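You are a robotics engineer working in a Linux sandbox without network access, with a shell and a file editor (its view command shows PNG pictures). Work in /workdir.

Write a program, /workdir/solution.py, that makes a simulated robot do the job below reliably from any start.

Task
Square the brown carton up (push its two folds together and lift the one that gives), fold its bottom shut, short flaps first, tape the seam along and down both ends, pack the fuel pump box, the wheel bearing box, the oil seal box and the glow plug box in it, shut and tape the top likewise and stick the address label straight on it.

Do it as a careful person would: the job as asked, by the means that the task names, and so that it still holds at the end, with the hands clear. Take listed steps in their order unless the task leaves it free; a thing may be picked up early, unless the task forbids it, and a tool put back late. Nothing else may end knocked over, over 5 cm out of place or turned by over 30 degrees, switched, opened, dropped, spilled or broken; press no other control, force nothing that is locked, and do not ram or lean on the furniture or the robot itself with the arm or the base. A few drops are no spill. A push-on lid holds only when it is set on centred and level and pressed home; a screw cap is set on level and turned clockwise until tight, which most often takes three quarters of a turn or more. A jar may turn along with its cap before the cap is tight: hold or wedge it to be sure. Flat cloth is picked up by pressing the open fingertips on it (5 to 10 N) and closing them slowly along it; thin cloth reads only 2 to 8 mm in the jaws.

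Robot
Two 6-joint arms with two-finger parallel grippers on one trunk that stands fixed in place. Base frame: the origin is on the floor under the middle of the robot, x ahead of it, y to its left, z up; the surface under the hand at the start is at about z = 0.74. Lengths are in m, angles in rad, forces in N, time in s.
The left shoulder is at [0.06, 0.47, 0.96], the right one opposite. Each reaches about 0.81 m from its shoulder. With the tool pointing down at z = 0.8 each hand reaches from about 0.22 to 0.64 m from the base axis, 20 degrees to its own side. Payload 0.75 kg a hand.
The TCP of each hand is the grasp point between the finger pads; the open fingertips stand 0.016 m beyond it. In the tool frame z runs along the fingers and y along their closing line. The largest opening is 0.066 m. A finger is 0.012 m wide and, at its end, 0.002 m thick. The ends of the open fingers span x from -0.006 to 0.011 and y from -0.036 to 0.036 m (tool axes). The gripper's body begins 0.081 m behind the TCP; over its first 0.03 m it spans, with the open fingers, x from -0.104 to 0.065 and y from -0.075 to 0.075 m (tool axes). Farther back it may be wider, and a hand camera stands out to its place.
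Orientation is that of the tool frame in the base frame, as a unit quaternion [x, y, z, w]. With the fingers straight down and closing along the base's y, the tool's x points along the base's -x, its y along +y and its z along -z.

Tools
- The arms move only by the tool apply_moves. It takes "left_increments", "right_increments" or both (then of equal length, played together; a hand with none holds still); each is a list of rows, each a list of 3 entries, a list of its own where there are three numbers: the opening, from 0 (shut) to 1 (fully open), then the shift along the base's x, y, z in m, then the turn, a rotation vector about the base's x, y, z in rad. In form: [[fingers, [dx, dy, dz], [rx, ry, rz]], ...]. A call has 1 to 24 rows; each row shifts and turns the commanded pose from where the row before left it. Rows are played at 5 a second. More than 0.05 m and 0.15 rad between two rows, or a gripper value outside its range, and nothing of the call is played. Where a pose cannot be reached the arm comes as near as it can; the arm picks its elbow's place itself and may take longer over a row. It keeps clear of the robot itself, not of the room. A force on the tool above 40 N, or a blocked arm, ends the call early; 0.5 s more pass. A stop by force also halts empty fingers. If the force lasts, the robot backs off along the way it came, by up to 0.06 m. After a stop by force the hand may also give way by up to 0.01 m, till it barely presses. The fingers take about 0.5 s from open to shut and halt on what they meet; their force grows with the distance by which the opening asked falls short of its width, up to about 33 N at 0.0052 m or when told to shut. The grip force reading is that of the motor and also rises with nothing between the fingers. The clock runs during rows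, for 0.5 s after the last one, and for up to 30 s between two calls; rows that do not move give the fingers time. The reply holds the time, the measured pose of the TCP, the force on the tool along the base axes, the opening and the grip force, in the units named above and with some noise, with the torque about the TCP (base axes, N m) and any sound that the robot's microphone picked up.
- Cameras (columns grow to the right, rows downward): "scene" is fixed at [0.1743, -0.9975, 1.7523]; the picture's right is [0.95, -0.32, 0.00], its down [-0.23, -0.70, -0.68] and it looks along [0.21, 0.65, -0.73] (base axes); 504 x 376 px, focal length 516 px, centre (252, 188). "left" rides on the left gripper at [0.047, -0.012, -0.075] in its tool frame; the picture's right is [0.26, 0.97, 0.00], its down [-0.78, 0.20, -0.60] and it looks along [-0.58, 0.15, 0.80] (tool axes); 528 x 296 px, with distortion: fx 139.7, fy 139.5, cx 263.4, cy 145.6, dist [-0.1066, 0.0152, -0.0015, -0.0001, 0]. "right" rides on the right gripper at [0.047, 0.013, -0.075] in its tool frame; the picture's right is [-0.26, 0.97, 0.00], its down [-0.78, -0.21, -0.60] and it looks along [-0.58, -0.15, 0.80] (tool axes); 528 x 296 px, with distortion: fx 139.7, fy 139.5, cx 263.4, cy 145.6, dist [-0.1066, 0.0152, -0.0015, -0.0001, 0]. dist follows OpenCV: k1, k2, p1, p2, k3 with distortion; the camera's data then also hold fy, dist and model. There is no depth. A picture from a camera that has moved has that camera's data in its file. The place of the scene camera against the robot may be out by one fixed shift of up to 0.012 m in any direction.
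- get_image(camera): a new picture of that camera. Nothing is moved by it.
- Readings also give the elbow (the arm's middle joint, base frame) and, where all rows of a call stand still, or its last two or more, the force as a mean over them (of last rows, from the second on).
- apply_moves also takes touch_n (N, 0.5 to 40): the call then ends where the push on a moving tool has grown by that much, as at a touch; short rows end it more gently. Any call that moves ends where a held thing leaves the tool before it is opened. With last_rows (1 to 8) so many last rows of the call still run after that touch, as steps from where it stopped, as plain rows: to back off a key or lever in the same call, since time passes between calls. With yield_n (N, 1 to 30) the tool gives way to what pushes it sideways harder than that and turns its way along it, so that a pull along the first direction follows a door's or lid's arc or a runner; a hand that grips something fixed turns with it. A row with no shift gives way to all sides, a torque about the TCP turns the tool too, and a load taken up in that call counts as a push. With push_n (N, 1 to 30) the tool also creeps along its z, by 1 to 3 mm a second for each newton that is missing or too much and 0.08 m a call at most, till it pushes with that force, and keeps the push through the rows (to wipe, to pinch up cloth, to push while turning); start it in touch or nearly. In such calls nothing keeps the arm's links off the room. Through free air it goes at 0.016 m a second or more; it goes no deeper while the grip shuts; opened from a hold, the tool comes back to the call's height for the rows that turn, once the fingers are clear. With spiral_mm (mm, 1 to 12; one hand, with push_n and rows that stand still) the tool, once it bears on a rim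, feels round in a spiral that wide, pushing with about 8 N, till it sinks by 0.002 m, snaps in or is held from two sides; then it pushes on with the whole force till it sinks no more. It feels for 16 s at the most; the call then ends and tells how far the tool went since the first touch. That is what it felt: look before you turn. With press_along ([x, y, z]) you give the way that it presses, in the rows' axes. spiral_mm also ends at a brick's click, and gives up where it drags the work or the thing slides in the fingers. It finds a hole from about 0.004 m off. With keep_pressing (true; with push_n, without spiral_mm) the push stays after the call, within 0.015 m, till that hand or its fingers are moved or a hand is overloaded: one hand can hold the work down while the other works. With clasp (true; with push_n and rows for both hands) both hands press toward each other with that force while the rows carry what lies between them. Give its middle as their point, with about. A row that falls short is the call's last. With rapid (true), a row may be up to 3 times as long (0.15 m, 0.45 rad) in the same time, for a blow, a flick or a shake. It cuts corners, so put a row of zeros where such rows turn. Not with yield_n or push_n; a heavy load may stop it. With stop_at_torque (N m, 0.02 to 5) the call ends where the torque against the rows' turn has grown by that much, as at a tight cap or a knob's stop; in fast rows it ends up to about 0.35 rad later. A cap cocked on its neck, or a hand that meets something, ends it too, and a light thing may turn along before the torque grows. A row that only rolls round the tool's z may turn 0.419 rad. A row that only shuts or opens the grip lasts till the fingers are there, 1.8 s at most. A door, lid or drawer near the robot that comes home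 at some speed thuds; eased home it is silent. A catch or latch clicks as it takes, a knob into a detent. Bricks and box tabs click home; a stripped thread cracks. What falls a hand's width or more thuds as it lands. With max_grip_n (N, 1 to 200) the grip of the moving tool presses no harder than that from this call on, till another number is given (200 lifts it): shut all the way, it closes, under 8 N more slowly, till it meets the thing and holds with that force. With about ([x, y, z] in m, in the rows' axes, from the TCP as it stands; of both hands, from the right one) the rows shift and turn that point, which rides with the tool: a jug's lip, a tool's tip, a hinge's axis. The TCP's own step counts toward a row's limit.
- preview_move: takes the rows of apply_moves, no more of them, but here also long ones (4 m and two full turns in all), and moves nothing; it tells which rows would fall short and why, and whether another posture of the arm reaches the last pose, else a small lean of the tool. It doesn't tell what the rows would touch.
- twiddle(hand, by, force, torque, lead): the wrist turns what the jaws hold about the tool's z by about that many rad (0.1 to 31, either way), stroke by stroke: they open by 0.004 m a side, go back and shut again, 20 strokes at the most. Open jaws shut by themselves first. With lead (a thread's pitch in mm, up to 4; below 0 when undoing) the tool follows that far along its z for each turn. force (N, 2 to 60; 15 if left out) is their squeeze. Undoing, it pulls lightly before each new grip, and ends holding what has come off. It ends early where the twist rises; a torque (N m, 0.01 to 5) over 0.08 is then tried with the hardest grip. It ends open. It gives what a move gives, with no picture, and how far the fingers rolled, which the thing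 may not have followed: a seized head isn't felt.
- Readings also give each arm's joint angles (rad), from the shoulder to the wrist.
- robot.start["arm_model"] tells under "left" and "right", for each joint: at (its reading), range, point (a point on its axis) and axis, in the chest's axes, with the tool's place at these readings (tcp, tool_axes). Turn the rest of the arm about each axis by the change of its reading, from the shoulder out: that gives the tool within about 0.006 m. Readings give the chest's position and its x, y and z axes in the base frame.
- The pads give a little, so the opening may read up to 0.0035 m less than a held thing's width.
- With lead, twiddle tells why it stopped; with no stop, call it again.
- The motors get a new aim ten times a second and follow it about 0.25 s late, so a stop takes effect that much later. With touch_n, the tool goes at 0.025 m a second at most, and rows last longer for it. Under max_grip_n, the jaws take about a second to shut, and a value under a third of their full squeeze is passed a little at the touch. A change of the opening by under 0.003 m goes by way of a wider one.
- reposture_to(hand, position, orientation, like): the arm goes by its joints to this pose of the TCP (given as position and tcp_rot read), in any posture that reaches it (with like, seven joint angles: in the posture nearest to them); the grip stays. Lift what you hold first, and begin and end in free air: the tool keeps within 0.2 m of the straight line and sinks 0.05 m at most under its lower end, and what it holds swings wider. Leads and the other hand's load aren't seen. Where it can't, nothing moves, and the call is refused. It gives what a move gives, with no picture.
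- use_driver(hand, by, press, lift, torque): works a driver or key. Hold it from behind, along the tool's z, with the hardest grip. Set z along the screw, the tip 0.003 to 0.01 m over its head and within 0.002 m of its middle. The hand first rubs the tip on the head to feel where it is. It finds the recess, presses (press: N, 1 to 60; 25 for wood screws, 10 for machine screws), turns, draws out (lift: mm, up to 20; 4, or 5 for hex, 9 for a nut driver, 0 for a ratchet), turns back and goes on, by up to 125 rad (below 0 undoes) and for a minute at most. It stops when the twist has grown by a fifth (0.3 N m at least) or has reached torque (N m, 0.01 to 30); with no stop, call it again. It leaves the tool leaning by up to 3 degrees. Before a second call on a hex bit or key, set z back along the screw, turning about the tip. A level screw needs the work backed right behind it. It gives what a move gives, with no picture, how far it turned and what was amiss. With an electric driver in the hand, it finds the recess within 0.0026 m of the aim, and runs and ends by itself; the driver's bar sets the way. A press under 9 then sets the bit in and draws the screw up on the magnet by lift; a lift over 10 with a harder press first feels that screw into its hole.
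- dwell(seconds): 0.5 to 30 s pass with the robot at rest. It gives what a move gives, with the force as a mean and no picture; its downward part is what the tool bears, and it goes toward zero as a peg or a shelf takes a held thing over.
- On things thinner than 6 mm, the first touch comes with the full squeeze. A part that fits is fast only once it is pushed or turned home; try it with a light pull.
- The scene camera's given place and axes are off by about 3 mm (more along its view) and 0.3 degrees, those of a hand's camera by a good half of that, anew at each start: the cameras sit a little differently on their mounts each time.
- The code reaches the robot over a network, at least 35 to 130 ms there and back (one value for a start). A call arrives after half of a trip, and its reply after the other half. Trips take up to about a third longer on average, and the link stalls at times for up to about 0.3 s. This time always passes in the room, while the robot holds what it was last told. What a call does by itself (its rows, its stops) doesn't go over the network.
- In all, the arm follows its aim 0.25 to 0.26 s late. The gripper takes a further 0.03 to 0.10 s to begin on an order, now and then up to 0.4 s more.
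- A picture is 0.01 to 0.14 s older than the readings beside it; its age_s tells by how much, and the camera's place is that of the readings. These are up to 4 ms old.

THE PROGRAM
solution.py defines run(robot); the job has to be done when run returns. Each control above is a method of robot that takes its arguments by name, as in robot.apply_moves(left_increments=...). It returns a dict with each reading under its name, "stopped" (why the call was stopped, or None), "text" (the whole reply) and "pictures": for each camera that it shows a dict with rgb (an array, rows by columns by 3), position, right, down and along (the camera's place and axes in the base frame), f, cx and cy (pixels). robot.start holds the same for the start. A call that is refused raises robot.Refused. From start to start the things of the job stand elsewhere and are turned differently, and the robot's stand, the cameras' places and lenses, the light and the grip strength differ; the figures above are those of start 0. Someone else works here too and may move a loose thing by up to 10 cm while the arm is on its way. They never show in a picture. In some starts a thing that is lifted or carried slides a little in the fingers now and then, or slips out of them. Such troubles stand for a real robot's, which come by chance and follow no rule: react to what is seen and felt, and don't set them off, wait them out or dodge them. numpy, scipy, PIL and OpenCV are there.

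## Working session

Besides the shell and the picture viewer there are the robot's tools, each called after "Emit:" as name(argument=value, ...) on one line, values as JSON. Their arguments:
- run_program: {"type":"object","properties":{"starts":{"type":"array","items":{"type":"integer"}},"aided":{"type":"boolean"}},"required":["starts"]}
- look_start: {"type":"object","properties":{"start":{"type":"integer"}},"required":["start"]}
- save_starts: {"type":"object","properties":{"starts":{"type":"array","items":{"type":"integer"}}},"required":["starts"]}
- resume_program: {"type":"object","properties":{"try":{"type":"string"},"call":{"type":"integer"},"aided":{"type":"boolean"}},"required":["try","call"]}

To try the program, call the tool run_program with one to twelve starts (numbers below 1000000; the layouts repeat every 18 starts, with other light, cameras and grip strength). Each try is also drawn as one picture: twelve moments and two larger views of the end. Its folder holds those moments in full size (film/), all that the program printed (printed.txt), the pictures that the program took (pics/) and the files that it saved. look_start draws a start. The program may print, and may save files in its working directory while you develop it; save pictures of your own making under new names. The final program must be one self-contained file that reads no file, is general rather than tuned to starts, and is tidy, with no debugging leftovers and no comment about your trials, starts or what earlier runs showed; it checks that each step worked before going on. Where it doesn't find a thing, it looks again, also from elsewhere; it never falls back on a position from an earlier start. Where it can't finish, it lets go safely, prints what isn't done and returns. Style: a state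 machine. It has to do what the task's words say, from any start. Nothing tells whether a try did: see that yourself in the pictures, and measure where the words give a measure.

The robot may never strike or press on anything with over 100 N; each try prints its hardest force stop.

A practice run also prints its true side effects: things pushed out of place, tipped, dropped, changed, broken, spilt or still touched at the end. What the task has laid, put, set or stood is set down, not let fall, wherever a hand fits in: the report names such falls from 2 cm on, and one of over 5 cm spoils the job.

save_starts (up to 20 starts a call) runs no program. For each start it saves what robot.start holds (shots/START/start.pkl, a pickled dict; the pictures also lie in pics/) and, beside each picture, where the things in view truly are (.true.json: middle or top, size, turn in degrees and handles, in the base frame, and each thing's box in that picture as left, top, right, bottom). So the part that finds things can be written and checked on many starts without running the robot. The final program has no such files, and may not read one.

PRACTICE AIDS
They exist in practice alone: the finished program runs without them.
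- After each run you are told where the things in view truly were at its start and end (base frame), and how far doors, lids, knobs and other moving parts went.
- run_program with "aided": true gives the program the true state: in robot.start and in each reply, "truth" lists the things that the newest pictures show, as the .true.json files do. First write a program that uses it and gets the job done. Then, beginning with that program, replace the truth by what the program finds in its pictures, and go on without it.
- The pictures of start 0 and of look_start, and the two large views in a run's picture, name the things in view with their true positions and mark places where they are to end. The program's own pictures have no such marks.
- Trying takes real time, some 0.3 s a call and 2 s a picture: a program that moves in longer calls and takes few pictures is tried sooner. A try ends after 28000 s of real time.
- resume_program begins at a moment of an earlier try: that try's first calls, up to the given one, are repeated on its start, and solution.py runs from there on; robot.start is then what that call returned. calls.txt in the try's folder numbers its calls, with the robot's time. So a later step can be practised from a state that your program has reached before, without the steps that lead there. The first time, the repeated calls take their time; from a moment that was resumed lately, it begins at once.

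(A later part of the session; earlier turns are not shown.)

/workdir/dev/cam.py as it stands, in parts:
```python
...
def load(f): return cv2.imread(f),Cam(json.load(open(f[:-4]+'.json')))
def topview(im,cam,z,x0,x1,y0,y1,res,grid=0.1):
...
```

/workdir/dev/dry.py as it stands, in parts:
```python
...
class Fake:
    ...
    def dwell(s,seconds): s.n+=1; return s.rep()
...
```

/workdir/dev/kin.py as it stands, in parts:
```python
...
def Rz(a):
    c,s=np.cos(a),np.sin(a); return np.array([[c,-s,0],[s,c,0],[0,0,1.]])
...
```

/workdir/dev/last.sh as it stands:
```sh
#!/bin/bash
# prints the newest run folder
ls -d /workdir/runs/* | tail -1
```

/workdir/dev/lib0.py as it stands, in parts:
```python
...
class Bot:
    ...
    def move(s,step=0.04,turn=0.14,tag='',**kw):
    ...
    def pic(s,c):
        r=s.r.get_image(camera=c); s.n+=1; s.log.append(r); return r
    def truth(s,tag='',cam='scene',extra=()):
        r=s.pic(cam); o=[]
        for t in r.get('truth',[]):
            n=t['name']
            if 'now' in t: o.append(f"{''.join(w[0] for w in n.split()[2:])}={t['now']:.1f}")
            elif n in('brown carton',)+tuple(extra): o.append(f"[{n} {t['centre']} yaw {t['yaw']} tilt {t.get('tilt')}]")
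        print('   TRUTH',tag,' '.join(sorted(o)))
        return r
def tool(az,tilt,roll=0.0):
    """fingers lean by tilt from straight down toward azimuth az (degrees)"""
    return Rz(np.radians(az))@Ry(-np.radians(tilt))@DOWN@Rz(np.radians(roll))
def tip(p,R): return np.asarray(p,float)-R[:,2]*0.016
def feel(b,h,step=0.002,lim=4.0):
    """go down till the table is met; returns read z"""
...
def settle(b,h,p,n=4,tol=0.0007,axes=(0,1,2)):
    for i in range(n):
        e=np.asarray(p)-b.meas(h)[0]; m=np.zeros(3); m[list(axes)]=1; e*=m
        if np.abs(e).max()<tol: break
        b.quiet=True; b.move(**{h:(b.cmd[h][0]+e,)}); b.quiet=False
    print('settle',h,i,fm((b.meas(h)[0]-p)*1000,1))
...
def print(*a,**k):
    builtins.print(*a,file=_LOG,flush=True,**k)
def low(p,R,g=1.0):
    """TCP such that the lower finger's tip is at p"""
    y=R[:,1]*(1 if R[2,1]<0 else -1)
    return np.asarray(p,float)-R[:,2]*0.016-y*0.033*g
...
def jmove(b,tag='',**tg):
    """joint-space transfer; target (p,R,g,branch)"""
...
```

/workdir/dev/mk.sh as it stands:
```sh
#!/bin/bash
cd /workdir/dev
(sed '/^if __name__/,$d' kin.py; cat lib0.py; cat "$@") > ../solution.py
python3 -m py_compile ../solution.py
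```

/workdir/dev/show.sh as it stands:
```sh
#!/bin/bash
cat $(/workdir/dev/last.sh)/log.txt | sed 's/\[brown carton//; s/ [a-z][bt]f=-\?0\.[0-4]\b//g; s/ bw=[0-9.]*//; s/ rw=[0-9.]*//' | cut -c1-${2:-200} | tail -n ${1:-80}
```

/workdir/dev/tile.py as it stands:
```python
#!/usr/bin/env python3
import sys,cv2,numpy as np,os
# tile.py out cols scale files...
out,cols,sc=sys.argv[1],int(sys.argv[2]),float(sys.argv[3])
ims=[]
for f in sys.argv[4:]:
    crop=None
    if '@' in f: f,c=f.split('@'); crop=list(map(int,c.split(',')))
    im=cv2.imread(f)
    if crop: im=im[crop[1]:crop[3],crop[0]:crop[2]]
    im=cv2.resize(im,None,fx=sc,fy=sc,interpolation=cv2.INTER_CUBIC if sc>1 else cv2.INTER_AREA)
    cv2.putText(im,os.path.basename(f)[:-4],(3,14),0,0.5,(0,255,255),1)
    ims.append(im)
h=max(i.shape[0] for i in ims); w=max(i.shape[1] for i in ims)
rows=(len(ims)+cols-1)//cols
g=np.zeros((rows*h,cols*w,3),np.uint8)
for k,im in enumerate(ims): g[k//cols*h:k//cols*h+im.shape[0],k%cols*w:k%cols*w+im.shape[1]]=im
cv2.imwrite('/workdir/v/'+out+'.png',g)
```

```bash
cd /workdir; python - <<'E'
import json,glob
t=json.load(open(glob.glob('shots/16/pics/*scene.true.json')[0]))
print(type(t)); 
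for x in (t if isinstance(t,list) else t.get('things',t)): print(json.dumps(x)[:330])
E
python -c "import matplotlib; print(matplotlib.__version__)"; cat dev/cam.py
```

```text
<class 'dict'>
{"name": "brown carton", "centre": [0.475, -0.077, 0.742], "size": [0.22, 0.101, 0.004], "yaw": -90.0, "tilt": 0, "foot_top_z": [0.74, 0.743], "box": [198, 199, 275, 242]}
{"name": "fuel pump box", "centre": [0.494, 0.179, 0.76], "size": [0.085, 0.052, 0.04], "yaw": -130.0, "tilt": 0, "foot_top_z": [0.74, 0.78], "box": [137, 245, 181, 281]}
{"name": "brown carton inside", "top": [0.43, -0.077, 0.818], "size": [0.208, 0.138], "yaw": -90.0}
{"name": "wheel bearing box", "centre": [0.329, 0.095, 0.752], "size": [0.056, 0.056, 0.024], "yaw": 90.0, "tilt": 0, "foot_top_z": [0.74, 0.764], "box": [224, 265, 263, 305]}
{"name": "oil seal box", "centre": [0.417, 0.077, 0.756], "size": [0.052, 0.052, 0.032], "yaw": -160.0, "tilt": 0, "foot_top_z": [0.74, 0.772], "box": [202, 236, 235, 270]}
{"name": "glow plug box", "centre": [0.358, 0.207, 0.754], "size": [0.095, 0.028, 0.028], "yaw": -109.0, "tilt": 0, "foot_top_z": [0.74, 0.768], "box": [169, 295, 219, 335]}
{"name": "address label", "centre": [0.61, 0.183, 0.815], "size": [0.076, 0.114, 0.0], "yaw": -90.0, "tilt": 0, "foot_top_z": [0.814, 0.816], "box": [129, 217, 142, 237]}
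{"name": "brown carton front bottom flap", "centre": [0.386, -0.077, 0.742], "handles": [[0.356, -0.041, 0.742]], "moves": "turns", "axis": [0.0, 1.0, 0.0], "pivot": [0.424, -0.077, 0.742], "now": 0.0, "shut_open": [90.0, 0.0], "box": [232, 199, 316, 261]}
{"name": "brown carton left bottom flap", "centre": [0.39, -0.042, 0.748], "handles": [[0.36, -0.066, 0.749]], "moves": "turns", "axis": [0.0, -1.0, 0.03], "pivot": [0.428, -0.042, 0.748], "now": 0.0, "shut_open": [90.0, 0.0], "box": [230, 199, 297, 259]}
{"name": "brown carton back bottom flap", "centre": [0.386, -0.227, 0.751], "handles": [[0.357, -0.262, 0.751]], "moves": "turns", "axis": [0.0, -1.0, 0.0], "pivot": [0.424, -0.227, 0.751], "now": 0.0, "shut_open": [90.0, 0.0], "box": [275, 149, 351, 216]}
{"name": "brown carton left wall", "centre": [0.475, -0.042, 0.748], "moves": "turns", "axis": [-1.0, 0.0, 0.0], "pivot": [0.475, -0.117, 0.749], "now": 2.0, "shut_open": [90.0, 0.0], "box": [200, 178, 272, 240]}
{"name": "brown carton back wall", "centre": [0.475, -0.227, 0.751], "moves": "turns", "axis": [-1.0, 0.0, 0.0], "pivot": [0.475, -0.337, 0.749], "now": 178.0, "shut_open": [90.0, 0.0], "box": [242, 137, 328, 200]}
{"name": "label feeder", "centre": [0.636, 0.183, 0.777], "size": [0.12, 0.118, 0.075], "yaw": -90.0, "tilt": 0, "foot_top_z": [0.74, 0.815], "box": [71, 207, 144, 246]}
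{"name": "brown carton left top flap", "centre": [0.56, -0.042, 0.748], "handles": [[0.59, -0.042, 0.748]], "moves": "turns", "axis": [0.0, 1.0, -0.03], "pivot": [0.522, -0.042, 0.748], "now": 0.0, "shut_open": [90.0, 0.0], "box": [179, 164, 242, 216]}
{"name": "brown carton front top flap", "centre": [0.564, -0.077, 0.742], "handles": [[0.594, -0.077, 0.742]], "moves": "turns", "axis": [0.0, -1.0, 0.0], "pivot": [0.526, -0.077, 0.742], "now": 0.0, "shut_open": [90.0, 0.0], "box": [178, 163, 242, 216]}
{"name": "brown carton back top flap", "centre": [0.564, -0.227, 0.751], "handles": [[0.594, -0.227, 0.751]], "moves": "turns", "axis": [0.0, 1.0, 0.0], "pivot": [0.526, -0.227, 0.751], "now": 0.0, "shut_open": [90.0, 0.0], "box": [221, 118, 281, 176]}
import numpy as np, cv2, json
class Cam:
    def __init__(s,d):
        s.p=np.array(d['position'],float); s.R=np.column_stack([d['right'],d['down'],d['along']]).astype(float)
        s.K=np.array([[d['f'],0,d['cx']],[0,d.get('fy',d['f']),d['cy']],[0,0,1.]]); s.dist=np.array(d.get('dist',[0]*5),float)
    def proj(s,P):
        P=np.asarray(P,float); c=(P.reshape(-1,3)-s.p)@s.R
        z=np.maximum(c[:,2],1e-4); x=c[:,0]/z; y=c[:,1]/z; r2=x*x+y*y; k1,k2,p1,p2,k3=s.dist
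        g=1+k1*r2+k2*r2*r2
        u=x*g+2*p1*x*y+p2*(r2+2*x*x); v=y*g+p1*(r2+2*y*y)+2*p2*x*y
        o=np.stack([u*s.K[0,0]+s.K[0,2],v*s.K[1,1]+s.K[1,2]],1); o[c[:,2]<1e-3]=-1e4
        return o.reshape(P.shape[:-1]+(2,))
    def ray(s,uv):
        n=cv2.undistortPointsIter(np.asarray(uv,float).reshape(-1,1,2),s.K,s.dist,None,None,(3,50,1e-8)).reshape(-1,2)
        d=np.c_[n,np.ones(len(n))]@s.R.T; return d/np.linalg.norm(d,axis=1)[:,None]
    def onz(s,uv,z):
        d=s.ray(uv); return s.p+d*((z-s.p[2])/d[:,2])[:,None]
def load(f): return cv2.imread(f),Cam(json.load(open(f[:-4]+'.json')))
def topview(im,cam,z,x0,x1,y0,y1,res,grid=0.1):
    xs=np.arange(x1,x0,-res); ys=np.arange(y1,y0,-res)
    X,Y=np.meshgrid(xs,ys,indexing='ij'); uv=cam.proj(np.dstack([X,Y,np.full_like(X,z)])).astype(np.float32)
    o=cv2.remap(im,uv[...,0],uv[...,1],cv2.INTER_CUBIC)
    if grid:
        for x in np.arange(np.ceil(x0/grid)*grid,x1,grid):
            r=int(round((x1-x)/res)); o[r:r+1,::3]=(255,255,0); cv2.putText(o,f'{x:.2f}',(2,r-2),0,0.4,(0,255,255),1)
        for y in np.arange(np.ceil(y0/grid)*grid,y1,grid):
            c=int(round((y1-y)/res)); o[::3,c:c+1]=(255,255,0); cv2.putText(o,f'{y:.2f}',(c+2,12),0,0.4,(0,255,255),1)
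    return oTraceback (most recent call last):
  File "<string>", line 1, in <module>
    import matplotlib; print(matplotlib.__version__)
    ^^^^^^^^^^^^^^^^^
ModuleNotFoundError: No module named 'matplotlib'
```

```bash
cd /workdir; cat > dev/layouts.py <<'E'
import sys,json,glob; sys.path.insert(0,'/workdir/dev')
from cam import *
P=[];res=0.003
x0,x1,y0,y1=0.15,0.8,-0.75,0.42
for k in range(18):
    f=glob.glob(f'shots/{k}/pics/*scene.png')[0]; im,c=load(f)
    o=topview(im,c,0.74,x0,x1,y0,y1,res,grid=0)
    px=lambda p:(int((y1-p[1])/res),int((x1-p[0])/res))
    th={}
    for g in glob.glob(f'shots/{k}/pics/*.true.json'):
        t=json.load(open(g)); t=t.get('things',t)
        for x in t: th[x['name']]=x
    for n,x in th.items():
        if 'size' in x and 'centre' in x and 'carton' not in n:
            a=np.radians(x['yaw']); u=np.array([np.cos(a),np.sin(a)]); v=np.array([-u[1],u[0]]); s=x['size']
            cv2.polylines(o,[np.array([px(np.array(x['centre'][:2])+u*i*s[0]/2+v*j*s[1]/2) for i,j in((1,1),(1,-1),(-1,-1),(-1,1))])],True,(255,255,0),1)
    for y in(0,): cv2.line(o,px((x0,y)),px((x1,y)),(0,255,0),1)
    for x in(0.3,0.5): cv2.line(o,px((x,y0)),px((x,y1)),(0,255,0),1)
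    cv2.putText(o,str(k),(3,16),0,0.6,(0,255,255),2); P.append(cv2.copyMakeBorder(o,1,1,1,1,0))
while len(P)%4: P.append(P[0]*0)
cv2.imwrite('v/out.png',np.vstack([np.hstack(P[i:i+4]) for i in range(0,len(P),4)]))
E
python dev/layouts.py
```

```text
(no output)
```

View /workdir/v/out.png

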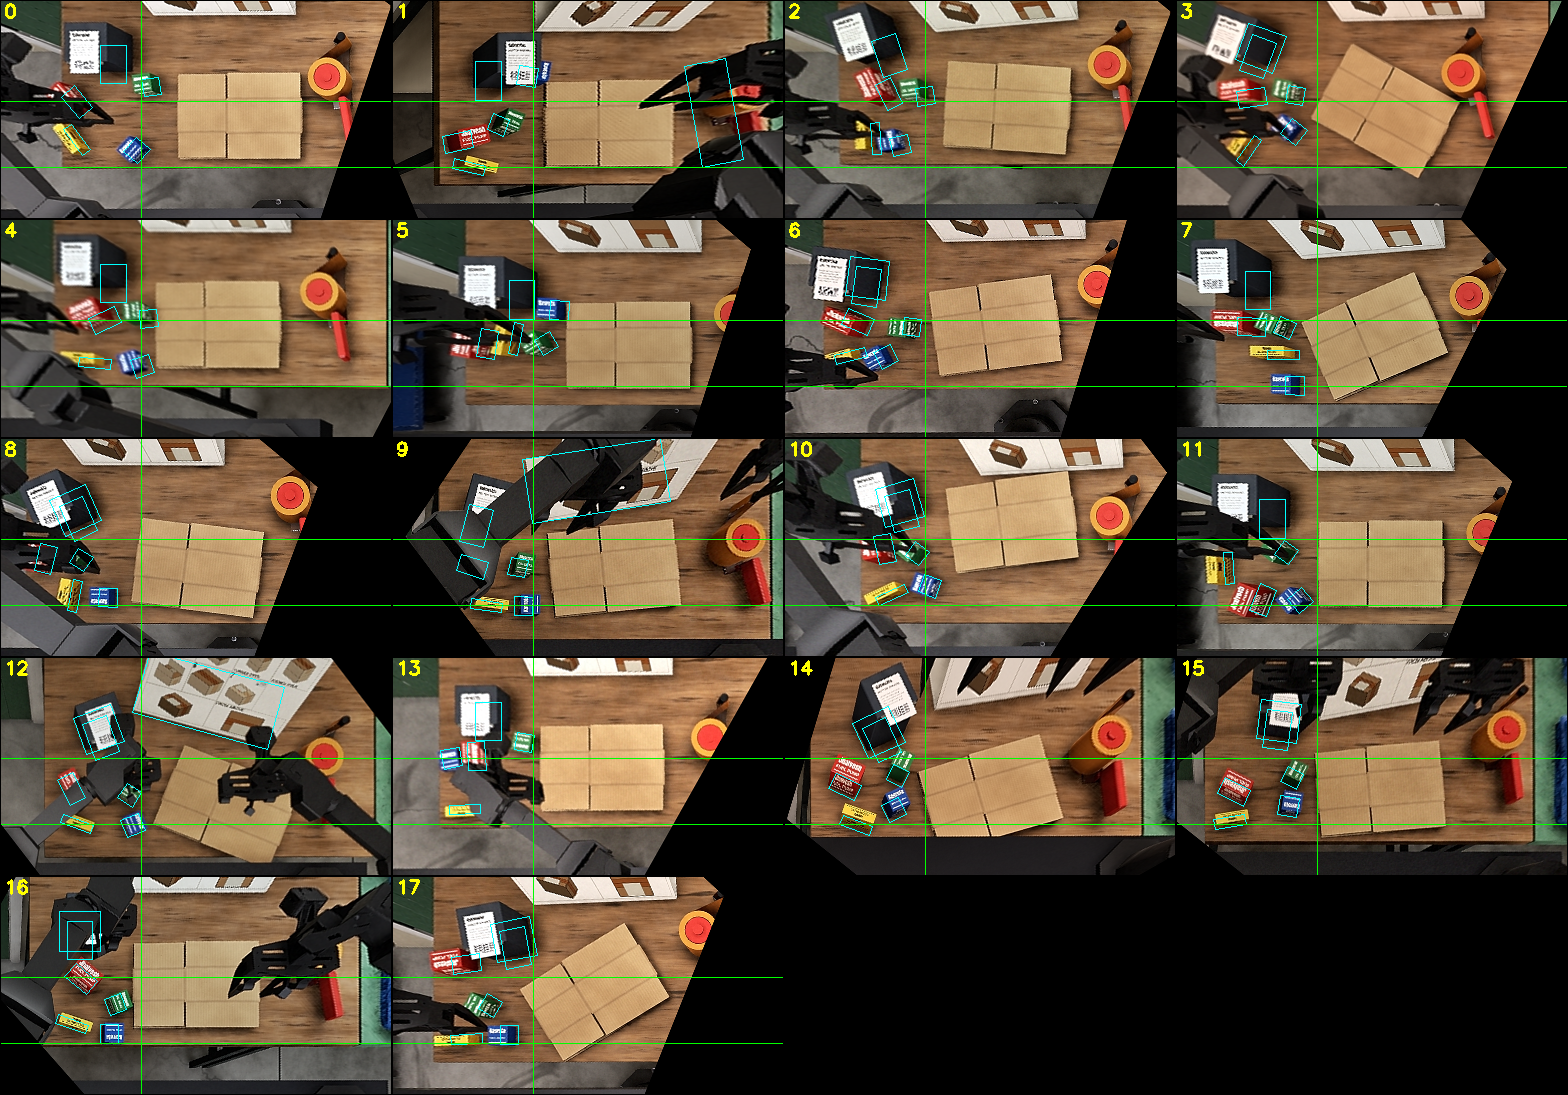

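```bash
cd /workdir/dev; cat >> lib0.py <<'E'
def carton(b):
    r=b.truth(); d={t['name']:t for t in r.get('truth',[])}
    if 'brown carton' not in d: return None
    t=d['brown carton']; a=np.radians(t['yaw']+90); c=np.array(t['centre']); c[2]=0
    return lambda x,y,z: c+Rz(a)@[x,y,z]
E
cat > e4.py <<'E'
def run(robot):
    b=Bot(robot)
    P=lambda x,y,z: np.array([0.475+x,-0.077+y,z])
    RL=tool(-60,45,0); RR=tool(25,58,90)
    yw=-0.095
    jmove(b,left=(tip(P(0,-0.02,0.85),RL),RL,1.0),right=(low(P(-0.135,yw,0.85),RR),RR,1.0))
    b.move(left=(tip(P(0,-0.02,0.77),RL),),right=(low(P(-0.14,yw,0.755),RR),))
    zl=feel(b,'left'); zr=feel(b,'right')
    b.move(left=(b.cmd['left'][0]-[0,0,0.02],))
    b.move(right=(b.cmd['right'][0]+[0,0,0.007],))
    b.move(right=(b.cmd['right'][0]+[0.02,0,0],),step=0.005)
    b.move(right=(b.cmd['right'][0]+[0.006,0,0.022],),step=0.004); b.truth('up')
    hinge=lambda r,a: low(P(-0.0505-r*np.cos(np.radians(a)),yw,0.752+r*np.sin(np.radians(a))),RR)
    for r,a in((0.062,20),(0.055,25),(0.052,35),(0.052,45)):
        b.move(right=(hinge(r,a),),step=0.008); b.truth(f'a{a}')
    b.move(right=(hinge(0.055,10),),step=0.008); b.truth('back')
    for r,a in((0.052,45),(0.052,60),(0.052,75),(0.052,90),(0.052,105),(0.052,120)):
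        b.move(right=(hinge(r,a),),step=0.008); b.truth(f'a{a}')
    b.move(right=(hinge(0.06,80),),step=0.008); b.move(right=(hinge(0.075,30),),step=0.008); b.truth('back')
    robot.dwell(seconds=30); b.n+=1; b.truth('later')
E
./mk.sh e4.py; python dry.py 16
```

```text
 #1 l J at (469,-87,861) err (-0,0,0) q (0.91,0.88,1.04,0.23,0.45,-0.30) want (0.91,0.88,1.04,0.23,0.45,-0.30)
 #2 r J at (344,-170,886) err (0,-0,0) q (1.05,0.15,2.44,1.01,-0.62,1.02) want (1.05,0.15,2.44,1.01,-0.62,1.02)
calls 48
```

Emit:
run_program(starts=[16], aided=true)

```text
start 16: the program ran to its end; ended at 63 s after 38 calls; force stops 0; side effects: sp carton left is still touched; picture: runs/016_start16/film.png
truly, at the start (base frame, m): brown carton middle [0.475, -0.077, 0.742], turned -90.0 degrees; fuel pump box middle [0.494, 0.179, 0.76], turned -130.0 degrees; brown carton inside top [0.43, -0.077, 0.818], turned -90.0 degrees; wheel bearing box middle [0.329, 0.095, 0.752], turned 90.0 degrees; oil seal box middle [0.417, 0.077, 0.756], turned -160.0 degrees; glow plug box middle [0.358, 0.207, 0.754], turned -109.0 degrees; address label middle [0.61, 0.183, 0.815], turned -90.0 degrees; brown carton front bottom flap middle [0.386, -0.077, 0.742], turned to 0.0 degrees (shut 90.0, open 0.0); brown carton left bottom flap middle [0.39, -0.042, 0.748], turned to 0.0 degrees (shut 90.0, open 0.0); brown carton back bottom flap middle [0.386, -0.227, 0.751], turned to 0.0 degrees (shut 90.0, open 0.0); brown carton left wall middle [0.475, -0.042, 0.748], turned to 2.0 degrees (shut 90.0, open 0.0); brown carton back wall middle [0.475, -0.227, 0.751], turned to 178.0 degrees (shut 90.0, open 0.0); label feeder middle [0.636, 0.183, 0.777], turned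 -90.0 degrees; brown carton left top flap middle [0.56, -0.042, 0.748], turned to 0.0 degrees (shut 90.0, open 0.0); brown carton front top flap middle [0.564, -0.077, 0.742], turned to 0.0 degrees (shut 90.0, open 0.0); brown carton back top flap middle [0.564, -0.227, 0.751], turned to 0.0 degrees (shut 90.0, open 0.0)
truly, at the end (base frame, m): brown carton middle [0.489, -0.067, 0.742], turned -71.0 degrees; fuel pump box middle [0.494, 0.179, 0.76], turned -130.0 degrees; brown carton inside top [0.447, -0.081, 0.818], turned -71.0 degrees; wheel bearing box middle [0.329, 0.095, 0.752], turned 90.0 degrees; oil seal box middle [0.417, 0.077, 0.756], turned -160.0 degrees; glow plug box middle [0.358, 0.207, 0.754], turned -109.0 degrees; address label middle [0.61, 0.183, 0.815], turned -90.0 degrees; brown carton left wall middle [0.478, -0.034, 0.748], turned to 2.0 degrees (shut 90.0, open 0.0); brown carton front bottom flap middle [0.405, -0.096, 0.742], turned to 0.1 degrees (shut 90.0, open 0.0); brown carton left bottom flap middle [0.397, -0.062, 0.748], turned to 0.0 degrees (shut 90.0, open 0.0); brown carton front top flap middle [0.573, -0.037, 0.742], turned to 0.1 degrees (shut 90.0, open 0.0); brown carton left top flap middle [0.558, -0.006, 0.748], turned to 0.0 degrees (shut 90.0, open 0.0); brown carton back bottom flap middle [0.455, -0.237, 0.758], turned to -11.5 degrees (shut 90.0, open 0.0); brown carton back wall middle [0.539, -0.208, 0.751], turned to 178.0 degrees (shut 90.0, open 0.0); brown carton right bottom flap middle [0.47, -0.269, 0.744], turned to 0.0 degrees (shut 90.0, open 0.0); brown carton back top flap middle [0.622, -0.179, 0.751], turned to 0.0 degrees (shut 90.0, open 0.0)
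truly, parts that move: brown carton front bottom flap turns from 90 (shut) to 0 (open) degrees: 0 at the start, 0 to 0.1 on the way, 0.1 at the end; brown carton left bottom flap turns from 90 (shut) to 0 (open) degrees: 0 at the start, 0 to 0 on the way, 0 at the end; brown carton back bottom flap turns from 90 (shut) to 0 (open) degrees: 0 at the start, -31.5 to 0 on the way, -11.5 at the end; brown carton left wall turns from 90 (shut) to 0 (open) degrees: 2 at the start, 2 to 2 on the way, 2 at the end; brown carton back wall turns from 90 (shut) to 0 (open) degrees: 178 at the start, 178 to 178 on the way, 178 at the end; brown carton left top flap turns from 90 (shut) to 0 (open) degrees: 0 at the start, 0 to 0 on the way, 0 at the end; brown carton front top flap turns from 90 (shut) to 0 (open) degrees: 0 at the start, 0 to 0.1 on the way, 0.1 at the end; brown carton back top flap turns from 90 (shut) to 0 (open) degrees: 0 at the start, 0 to 0 on the way, 0 at the end
```

```bash
cd /workdir; dev/show.sh
```

```text
 #1 l J at (465,-81,845) err (-4,6,-16) q (0.91,0.89,1.06,0.23,0.46,-0.30) want (0.91,0.88,1.04,0.23,0.45,-0.30)
 #2 r J at (344,-173,877) err (0,-2,-9) q (1.04,0.17,2.44,1.00,-0.61,1.03) want (1.05,0.15,2.44,1.01,-0.62,1.02)
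 #3 l at (466,-84,775) err (-3,3,-6) rot (1,1,0) F (-2,4,6) w 66.0 
 #3 r at (337,-178,788) err (-2,-7,-4) rot (-1,1,-0) F (-1,-2,3) w 66.0 
feel left [ 0.4673 -0.0852  0.775 ] [-3.7, 5.2, 9.3]
feel right [ 0.3367 -0.176   0.782 ] [-6.8, -7.1, 12.6]
 #7 l at (472,-92,774) err (3,-4,17) rot (-2,-0,1) F (-6,8,17) w 66.0 
 #8 r at (337,-176,782) err (-2,-6,-8) rot (-1,1,-0) F (1,-0,0) w 65.6 
 #9 r at (353,-174,785) err (-5,-4,-5) rot (-1,1,-0) F (-3,-3,3) w 66.0 
 #10 r at (356,-175,796) err (-8,-5,-17) rot (-2,2,0) F (-3,-0,-5) w 66.0 
   TRUTH up  [0.482, -0.087, 0.742] yaw -90.0 tilt 0] bbf=-6.4 lw=2.0
 #12 r at (358,-175,796) err (-12,-5,-14) rot (-2,2,1) F (-6,-2,-2) w 66.0 
   TRUTH a20  [0.483, -0.087, 0.742] yaw -89.0 tilt 0] bbf=-6.4 lw=2.0
 #14 r at (365,-176,797) err (-13,-5,-15) rot (-2,2,1) F (-6,-3,-1) w 66.0 
   TRUTH a25  [0.486, -0.085, 0.742] yaw -88.0 tilt 0] bbf=-7.3 lw=2.0
 #16 r at (370,-176,796) err (-16,-5,-22) rot (-3,3,1) F (-7,-1,-5) w 66.0 
   TRUTH a35  [0.488, -0.083, 0.742] yaw -87.0 tilt 0] bbf=-7.5 lw=2.0
 #18 r at (375,-176,802) err (-16,-5,-23) rot (-3,3,1) F (-5,-2,-6) w 66.0 
   TRUTH a45  [0.49, -0.081, 0.742] yaw -86.0 tilt 0] bbf=-11.8 lw=2.0
 #20 r at (374,-174,794) err (0,-4,-4) rot (-1,1,-1) F (0,-1,0) w 66.0 
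   TRUTH back  [0.491, -0.079, 0.742] yaw -85.0 tilt 0] bbf=-5.3 lw=2.0
 #22 r at (375,-174,803) err (-16,-4,-22) rot (-2,3,1) F (-5,0,-6) w 66.0 
   TRUTH a45  [0.491, -0.079, 0.742] yaw -85.0 tilt 0] bbf=-11.2 lw=2.0
 #24 r at (384,-175,808) err (-19,-5,-26) rot (-3,3,1) F (-6,-1,-7) w 66.0 
   TRUTH a60  [0.494, -0.075, 0.742] yaw -83.0 tilt 0] bbf=-14.6 lw=2.0
 #26 r at (397,-177,811) err (-18,-7,-28) rot (-3,4,0) F (-6,-2,-7) w 66.0 
   TRUTH a75  [0.496, -0.069, 0.742] yaw -78.0 tilt 0] bbf=-17.5 lw=2.0
 #28 r at (411,-177,816) err (-17,-7,-25) rot (-2,3,0) F (-7,-4,-3) w 66.0 
   TRUTH a90  [0.5, -0.063, 0.742] yaw -74.0 tilt 0] bbf=-21.4 lw=2.0
 #30 r at (427,-175,822) err (-15,-5,-17) rot (-2,2,0) F (-8,-5,-1) w 66.0 
   TRUTH a105  [0.501, -0.058, 0.742] yaw -70.0 tilt 0] bbf=-28.1 lw=2.0
 #32 r at (440,-174,818) err (-15,-4,-16) rot (-2,2,1) F (-7,-3,-0) w 66.0 
   TRUTH a120  [0.499, -0.057, 0.742] yaw -68.0 tilt 0] bbf=-29.6 lw=2.0
 #34 r at (415,-179,826) err (-3,-9,-22) rot (-2,3,-1) F (3,1,-8) w 66.0 
 #35 r at (364,-172,822) err (1,-2,-3) rot (-1,0,-0) F (1,0,1) w 66.0 
   TRUTH back  [0.49, -0.066, 0.742] yaw -71.0 tilt 0] bbf=-11.5 lw=2.0
   TRUTH later  [0.489, -0.067, 0.742] yaw -71.0 tilt 0] bbf=-11.5 lw=2.0
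```

```bash
cd /workdir; grep -l -i "tape" shots/*/pics/*.true.json | head -20; python - <<'E'
import json,glob
seen=0
for g in sorted(glob.glob('shots/*/pics/*.true.json')):
    t=json.load(open(g)); t=t.get('things',t)
    for x in t:
        if 'tape' in x['name'] : print(g[6:8],json.dumps(x)[:400])
E
ls v runs/002_start1/pics runs/003_start1/pics | head -70
```

```text
shots/1/pics/000_left.true.json
shots/1/pics/000_right.true.json
shots/1/pics/000_scene.true.json
1/ {"name": "red tape gun", "centre": [0.464, -0.543, 0.769], "size": [0.307, 0.125, 0.058], "yaw": 10.0, "tilt": 0, "foot_top_z": [0.74, 0.798], "handles": [[0.375, -0.576, 0.769]], "box": [-1068, -441, 52, 107]}
1/ {"name": "red tape gun", "centre": [0.464, -0.543, 0.769], "size": [0.307, 0.125, 0.058], "yaw": 10.0, "tilt": 0, "foot_top_z": [0.74, 0.798], "handles": [[0.375, -0.576, 0.769]], "box": [60, 38, 185, 151]}
1/ {"name": "red tape gun", "centre": [0.464, -0.543, 0.769], "size": [0.307, 0.125, 0.058], "yaw": 10.0, "tilt": 0, "foot_top_z": [0.74, 0.798], "handles": [[0.375, -0.576, 0.769]], "box": [276, 100, 341, 133]}
runs/002_start1/pics:
000_left.json
000_left.png
000_right.json
000_right.png
000_scene.json
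000_scene.png
016_right.json
016_right.png
018_right.json
018_right.png
020_right.json
020_right.png
023_right.json
023_right.png
025_right.json
025_right.png
028_right.json
028_right.png
030_right.json
030_right.png
032_right.json
032_right.png
033_scene.json
033_scene.png
035_left.json
035_left.png
037_left.json
037_left.png
040_left.json
040_left.png

runs/003_start1/pics:
000_left.json
000_left.png
000_right.json
000_right.png
000_scene.json
000_scene.png
003_scene.json
003_scene.png
008_left.json
008_left.png
009_right.json
009_right.png
011_scene.json
011_scene.png
013_scene.json
013_scene.png
015_scene.json
015_scene.png
017_scene.json
017_scene.png
019_scene.json
019_scene.png
021_scene.json
021_scene.png
023_scene.json
023_scene.png
025_scene.json
025_scene.png
027_scene.json
027_scene.png
028_left.json
028_left.png
029_right.json
029_right.png
031_scene.json
031_scene.png
034_scene.json
```

```bash
cd /workdir; python dev/tile.py out 2 1.5 runs/002_start1/pics/0{16,18,20,23,25,28}_right.png
```

```text
(no output)
```

View /workdir/v/out.png

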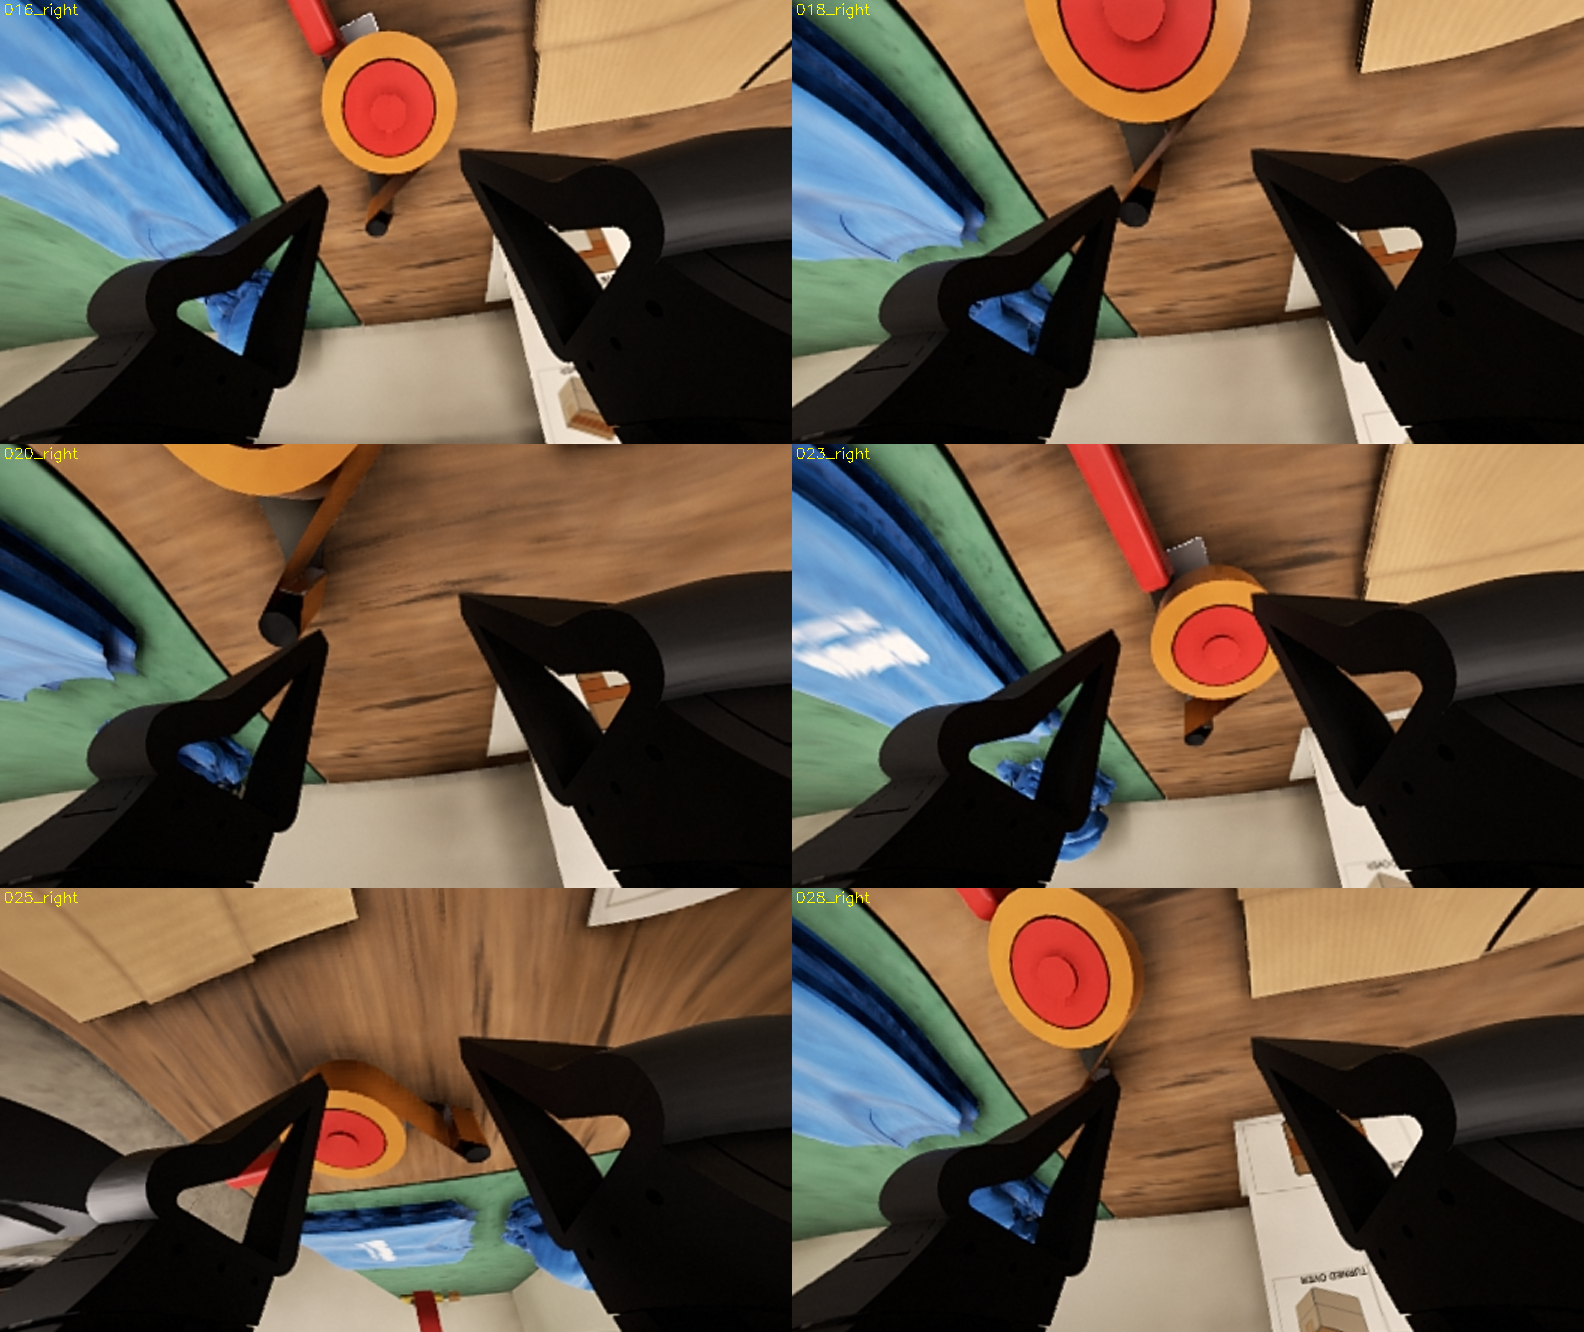

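```bash
cd /workdir; P=runs/002_start1/pics; python dev/tile.py out 3 4 $P/020_right.png@150,40,250,150 $P/025_right.png@250,100,350,210 $P/018_right.png@190,50,290,160; cp v/out.png v/a.png; python dev/tile.py out 2 1.5 $P/030_right.png $P/032_right.png; python - <<'E'
import cv2,numpy as np
a=cv2.imread('/workdir/v/a.png'); b=cv2.imread('/workdir/v/out.png')
w=max(a.shape[1],b.shape[1]); f=lambda i:cv2.copyMakeBorder(i,0,0,0,w-i.shape[1],0)
cv2.imwrite('/workdir/v/out.png',np.vstack([f(a),f(b)]))
E
```

```text
(no output)
```

View /workdir/v/out.png

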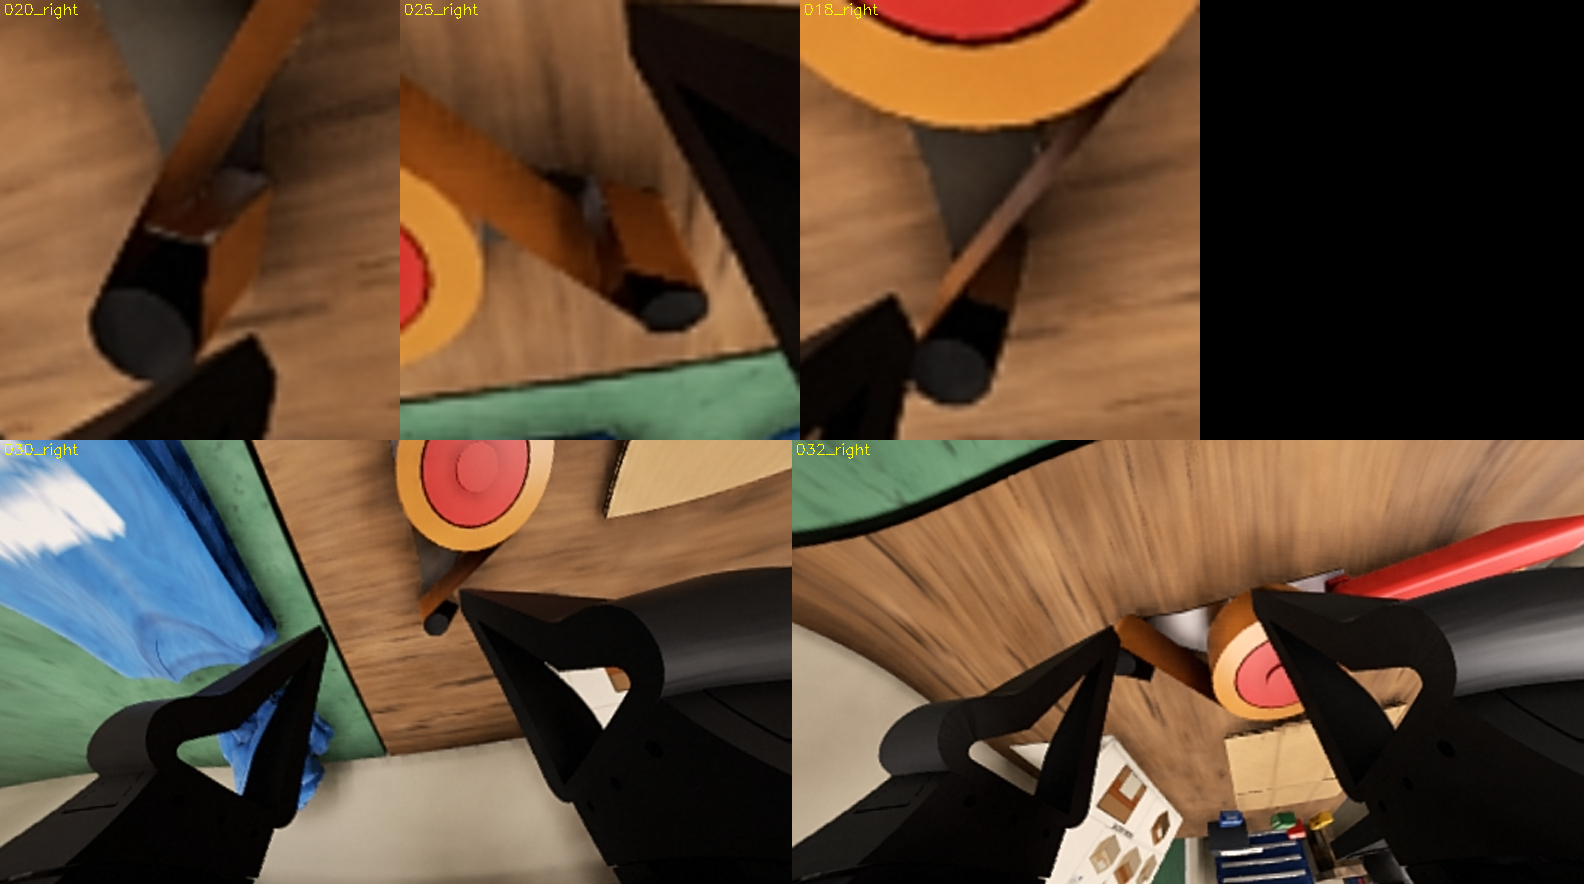

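```bash
cd /workdir; python - <<'E'
import sys,glob; sys.path.insert(0,'dev')
from cam import *
P=[]
for f,z,box in (('runs/002_start1/pics/023_right.png',0.785,(0.28,0.66,-0.65,-0.45)),('runs/002_start1/pics/016_right.png',0.798,(0.28,0.66,-0.65,-0.45)),('runs/002_start1/pics/018_right.png',0.798,(0.28,0.66,-0.65,-0.45)),(glob.glob('shots/4/pics/*scene.png')[0],0.785,(0.34,0.72,-0.63,-0.43)),(glob.glob('shots/14/pics/*scene.png')[0],0.785,(0.28,0.66,-0.60,-0.40))):
    im,c=load(f); P.append(topview(im,c,z,*box,0.0007,grid=0.05)[:540,:284]); print(f,c.p)
cv2.imwrite('v/out.png',np.hstack(P))
E
```

```text
runs/002_start1/pics/023_right.png [ 0.4031 -0.5344  0.9318]
runs/002_start1/pics/016_right.png [ 0.468  -0.5162  0.9772]
runs/002_start1/pics/018_right.png [ 0.5278 -0.5092  0.9248]
shots/4/pics/000_scene.png [-0.1218 -1.2627  1.95  ]
shots/14/pics/000_scene.png [-0.2588  0.4172  1.3806]
```

View /workdir/v/out.png

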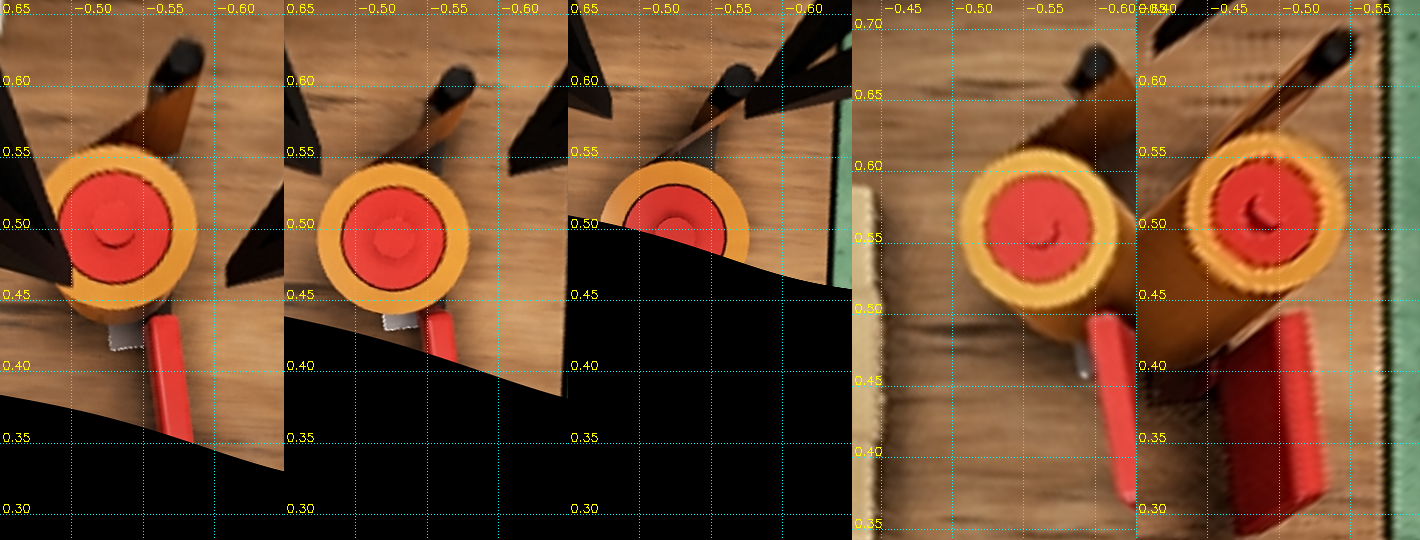

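```bash
cd /workdir/dev; cat > e5.py <<'E'
def gun(b,tag,cam='right'):
    r=b.pic(cam)
    for t in r.get('truth',[]):
        if 'tape' in t['name']: print('   GUN',tag,{k:v for k,v in t.items() if k not in('box','size')})
def run(robot):
    b=Bot(robot)
    G=lambda X,Y,z: np.array([0.464,-0.543,0])+Rz(np.radians(10))@[X,Y,z]
    R=tool(10,0); RL=tool(-60,40,0)
    jmove(b,left=(tip([0.42,-0.05,0.85],RL),RL,1.0),right=(G(-0.045,-0.017,0.88),R,1.0))
    b.move(left=(tip([0.42,-0.05,0.75],RL),),right=(G(-0.045,-0.017,0.80),))
    settle(b,'right',G(-0.045,-0.017,0.80),axes=(0,1)); gun(b,'above')
    b.move(right=(b.cmd['right'][0]*[1,1,0]+[0,0,0.762],),step=0.01)
    b.move(right=(None,None,0.0)); gun(b,'gripped'); print(b.last['right_finger_force'])
    b.move(right=(b.cmd['right'][0]+[0,0,0.2],),step=0.015); gun(b,'lifted'); gun(b,'lifted','scene')
    r=robot.dwell(seconds=2); b.n+=1; print(r['right_mean force'],r['right_torque'])
    RH=tool(0,90)
    jmove(b,right=(np.array([0.45,-0.36,1.03]),RH,None,-1)); gun(b,'up'); gun(b,'up','scene'); b.pic('left')
    r=robot.dwell(seconds=2); b.n+=1; print(r['right_mean force'],r['right_torque'])
E
./mk.sh e5.py; python dry.py 1
```

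```text
 #1 l J at (415,-41,862) err (0,0,-0) q (0.94,0.66,1.41,0.18,0.38,-0.25) want (0.94,0.66,1.41,0.18,0.38,-0.25)
 #2 r J at (423,-568,880) err (0,0,0) q (-0.26,0.21,1.92,0.00,1.01,-0.44) want (-0.26,0.21,1.92,0.00,1.01,-0.44)
 #12 r J at (450,-360,1030) err (-0,0,0) q (0.52,-0.09,2.56,0.64,-1.00,-0.38) want (0.52,-0.09,2.56,0.64,-1.00,-0.38)
calls 16
```

Emit:
run_program(starts=[1], aided=true)

```text
start 1: the program crashed; ended at 16 s after 15 calls; force stops 0; side effects: sp carton left bottom is still touched; sp gun is still touched; picture: runs/017_start1/film.png
truly, at the start (base frame, m): brown carton middle [0.425, -0.127, 0.742], turned -90.0 degrees; fuel pump box middle [0.378, 0.225, 0.76], turned -78.0 degrees; brown carton inside top [0.38, -0.127, 0.818], turned -90.0 degrees; wheel bearing box middle [0.574, 0.017, 0.752], turned 171.0 degrees; oil seal box middle [0.428, 0.103, 0.756], turned -112.0 degrees; glow plug box middle [0.301, 0.192, 0.754], turned -104.0 degrees; address label middle [0.56, 0.133, 0.815], turned -90.0 degrees; brown carton back wall middle [0.425, -0.277, 0.751], turned to 178.0 degrees (shut 90.0, open 0.0); brown carton back top flap middle [0.514, -0.277, 0.751], turned to 0.0 degrees (shut 90.0, open 0.0); brown carton back bottom flap middle [0.336, -0.277, 0.751], turned to 0.0 degrees (shut 90.0, open 0.0); brown carton front top flap middle [0.514, -0.127, 0.742], turned to 0.0 degrees (shut 90.0, open 0.0); brown carton left wall middle [0.425, -0.092, 0.748], turned to 2.0 degrees (shut 90.0, open 0.0); brown carton left top flap middle [0.51, -0.092, 0.748], turned to 0.0 degrees (shut 90.0, open 0.0); brown carton front bottom flap middle [0.336, -0.127, 0.742], turned to 0.0 degrees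 (shut 90.0, open 0.0); brown carton left bottom flap middle [0.34, -0.092, 0.748], turned to 0.0 degrees (shut 90.0, open 0.0); red tape gun middle [0.464, -0.543, 0.769], turned 10.0 degrees
truly, at the end (base frame, m): brown carton middle [0.429, -0.133, 0.742], turned -90.0 degrees; fuel pump box middle [0.378, 0.225, 0.76], turned -78.0 degrees; brown carton inside top [0.384, -0.133, 0.818], turned -90.0 degrees; wheel bearing box middle [0.574, 0.017, 0.752], turned 171.0 degrees; oil seal box middle [0.428, 0.103, 0.756], turned -112.0 degrees; glow plug box middle [0.301, 0.192, 0.754], turned -104.0 degrees; address label middle [0.56, 0.133, 0.815], turned -90.0 degrees; brown carton left wall middle [0.429, -0.098, 0.748], turned to 2.0 degrees (shut 90.0, open 0.0); red tape gun middle [0.462, -0.539, 0.929], turned 16.0 degrees; brown carton left bottom flap middle [0.344, -0.098, 0.748], turned to 0.2 degrees (shut 90.0, open 0.0); brown carton front bottom flap middle [0.34, -0.133, 0.742], turned to 0.1 degrees (shut 90.0, open 0.0); brown carton left top flap middle [0.514, -0.098, 0.748], turned to 0.0 degrees (shut 90.0, open 0.0); brown carton front top flap middle [0.518, -0.133, 0.742], turned to 0.0 degrees (shut 90.0, open 0.0); brown carton back wall middle [0.429, -0.283, 0.751], turned to 178.0 degrees (shut 90.0, open 0.0); brown carton back bottom flap middle [0.34, -0.283, 0.751], turned to 0.0 degrees (shut 90.0, open 0.0); label feeder middle [0.586, 0.133, 0.777], turned -90.0 degrees
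truly, parts that move: brown carton back wall turns from 90 (shut) to 0 (open) degrees: 178 at the start, 178 to 178 on the way, 178 at the end; brown carton back top flap turns from 90 (shut) to 0 (open) degrees: 0 at the start, 0 to 0 on the way, 0 at the end; brown carton back bottom flap turns from 90 (shut) to 0 (open) degrees: 0 at the start, 0 to 0 on the way, 0 at the end; brown carton front top flap turns from 90 (shut) to 0 (open) degrees: 0 at the start, 0 to 0 on the way, 0 at the end; brown carton left wall turns from 90 (shut) to 0 (open) degrees: 2 at the start, 2 to 2 on the way, 2 at the end; brown carton left top flap turns from 90 (shut) to 0 (open) degrees: 0 at the start, 0 to 0 on the way, 0 at the end; brown carton front bottom flap turns from 90 (shut) to 0 (open) degrees: 0 at the start, 0 to 0.1 on the way, 0.1 at the end; brown carton left bottom flap turns from 90 (shut) to 0 (open) degrees: 0 at the start, 0 to 0.2 on the way, 0.2 at the end
Traceback (most recent call last):
  File "solution.py", line 182, in run
    jmove(b,right=(np.array([0.45,-0.36,1.03]),RH,None,-1)); gun(b,'up'); gun(b,'up','scene'); b.pic('left')
    ~~~~~^^^^^^^^^^^^^^^^^^^^^^^^^^^^^^^^^^^^^^^^^^^^^^^^^^
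  File "solution.py", line 157, in jmove
    b.last=b.r.reposture_to(hand=h,position=[float(v) for v in t[0]],orientation=Rot.from_matrix(t[1]).as_quat().tolist(),like=np.insert(q1,2,0).tolist()); b.n+=1; b.notes()
           ~~~~~~~~~~~~~~~~^^^^^^^^^^^^^^^^^^^^^^^^^^^^^^^^^^^^^^^^^^^^^^^^^^^^^^^^^^^^^^^^^^^^^^^^^^^^^^^^^^^^^^^^^^^^^^^^^^^^^^^^^^^^^^^^^^^^^^^^^^^^^^^
Refused: it found no way there; nothing moved
```

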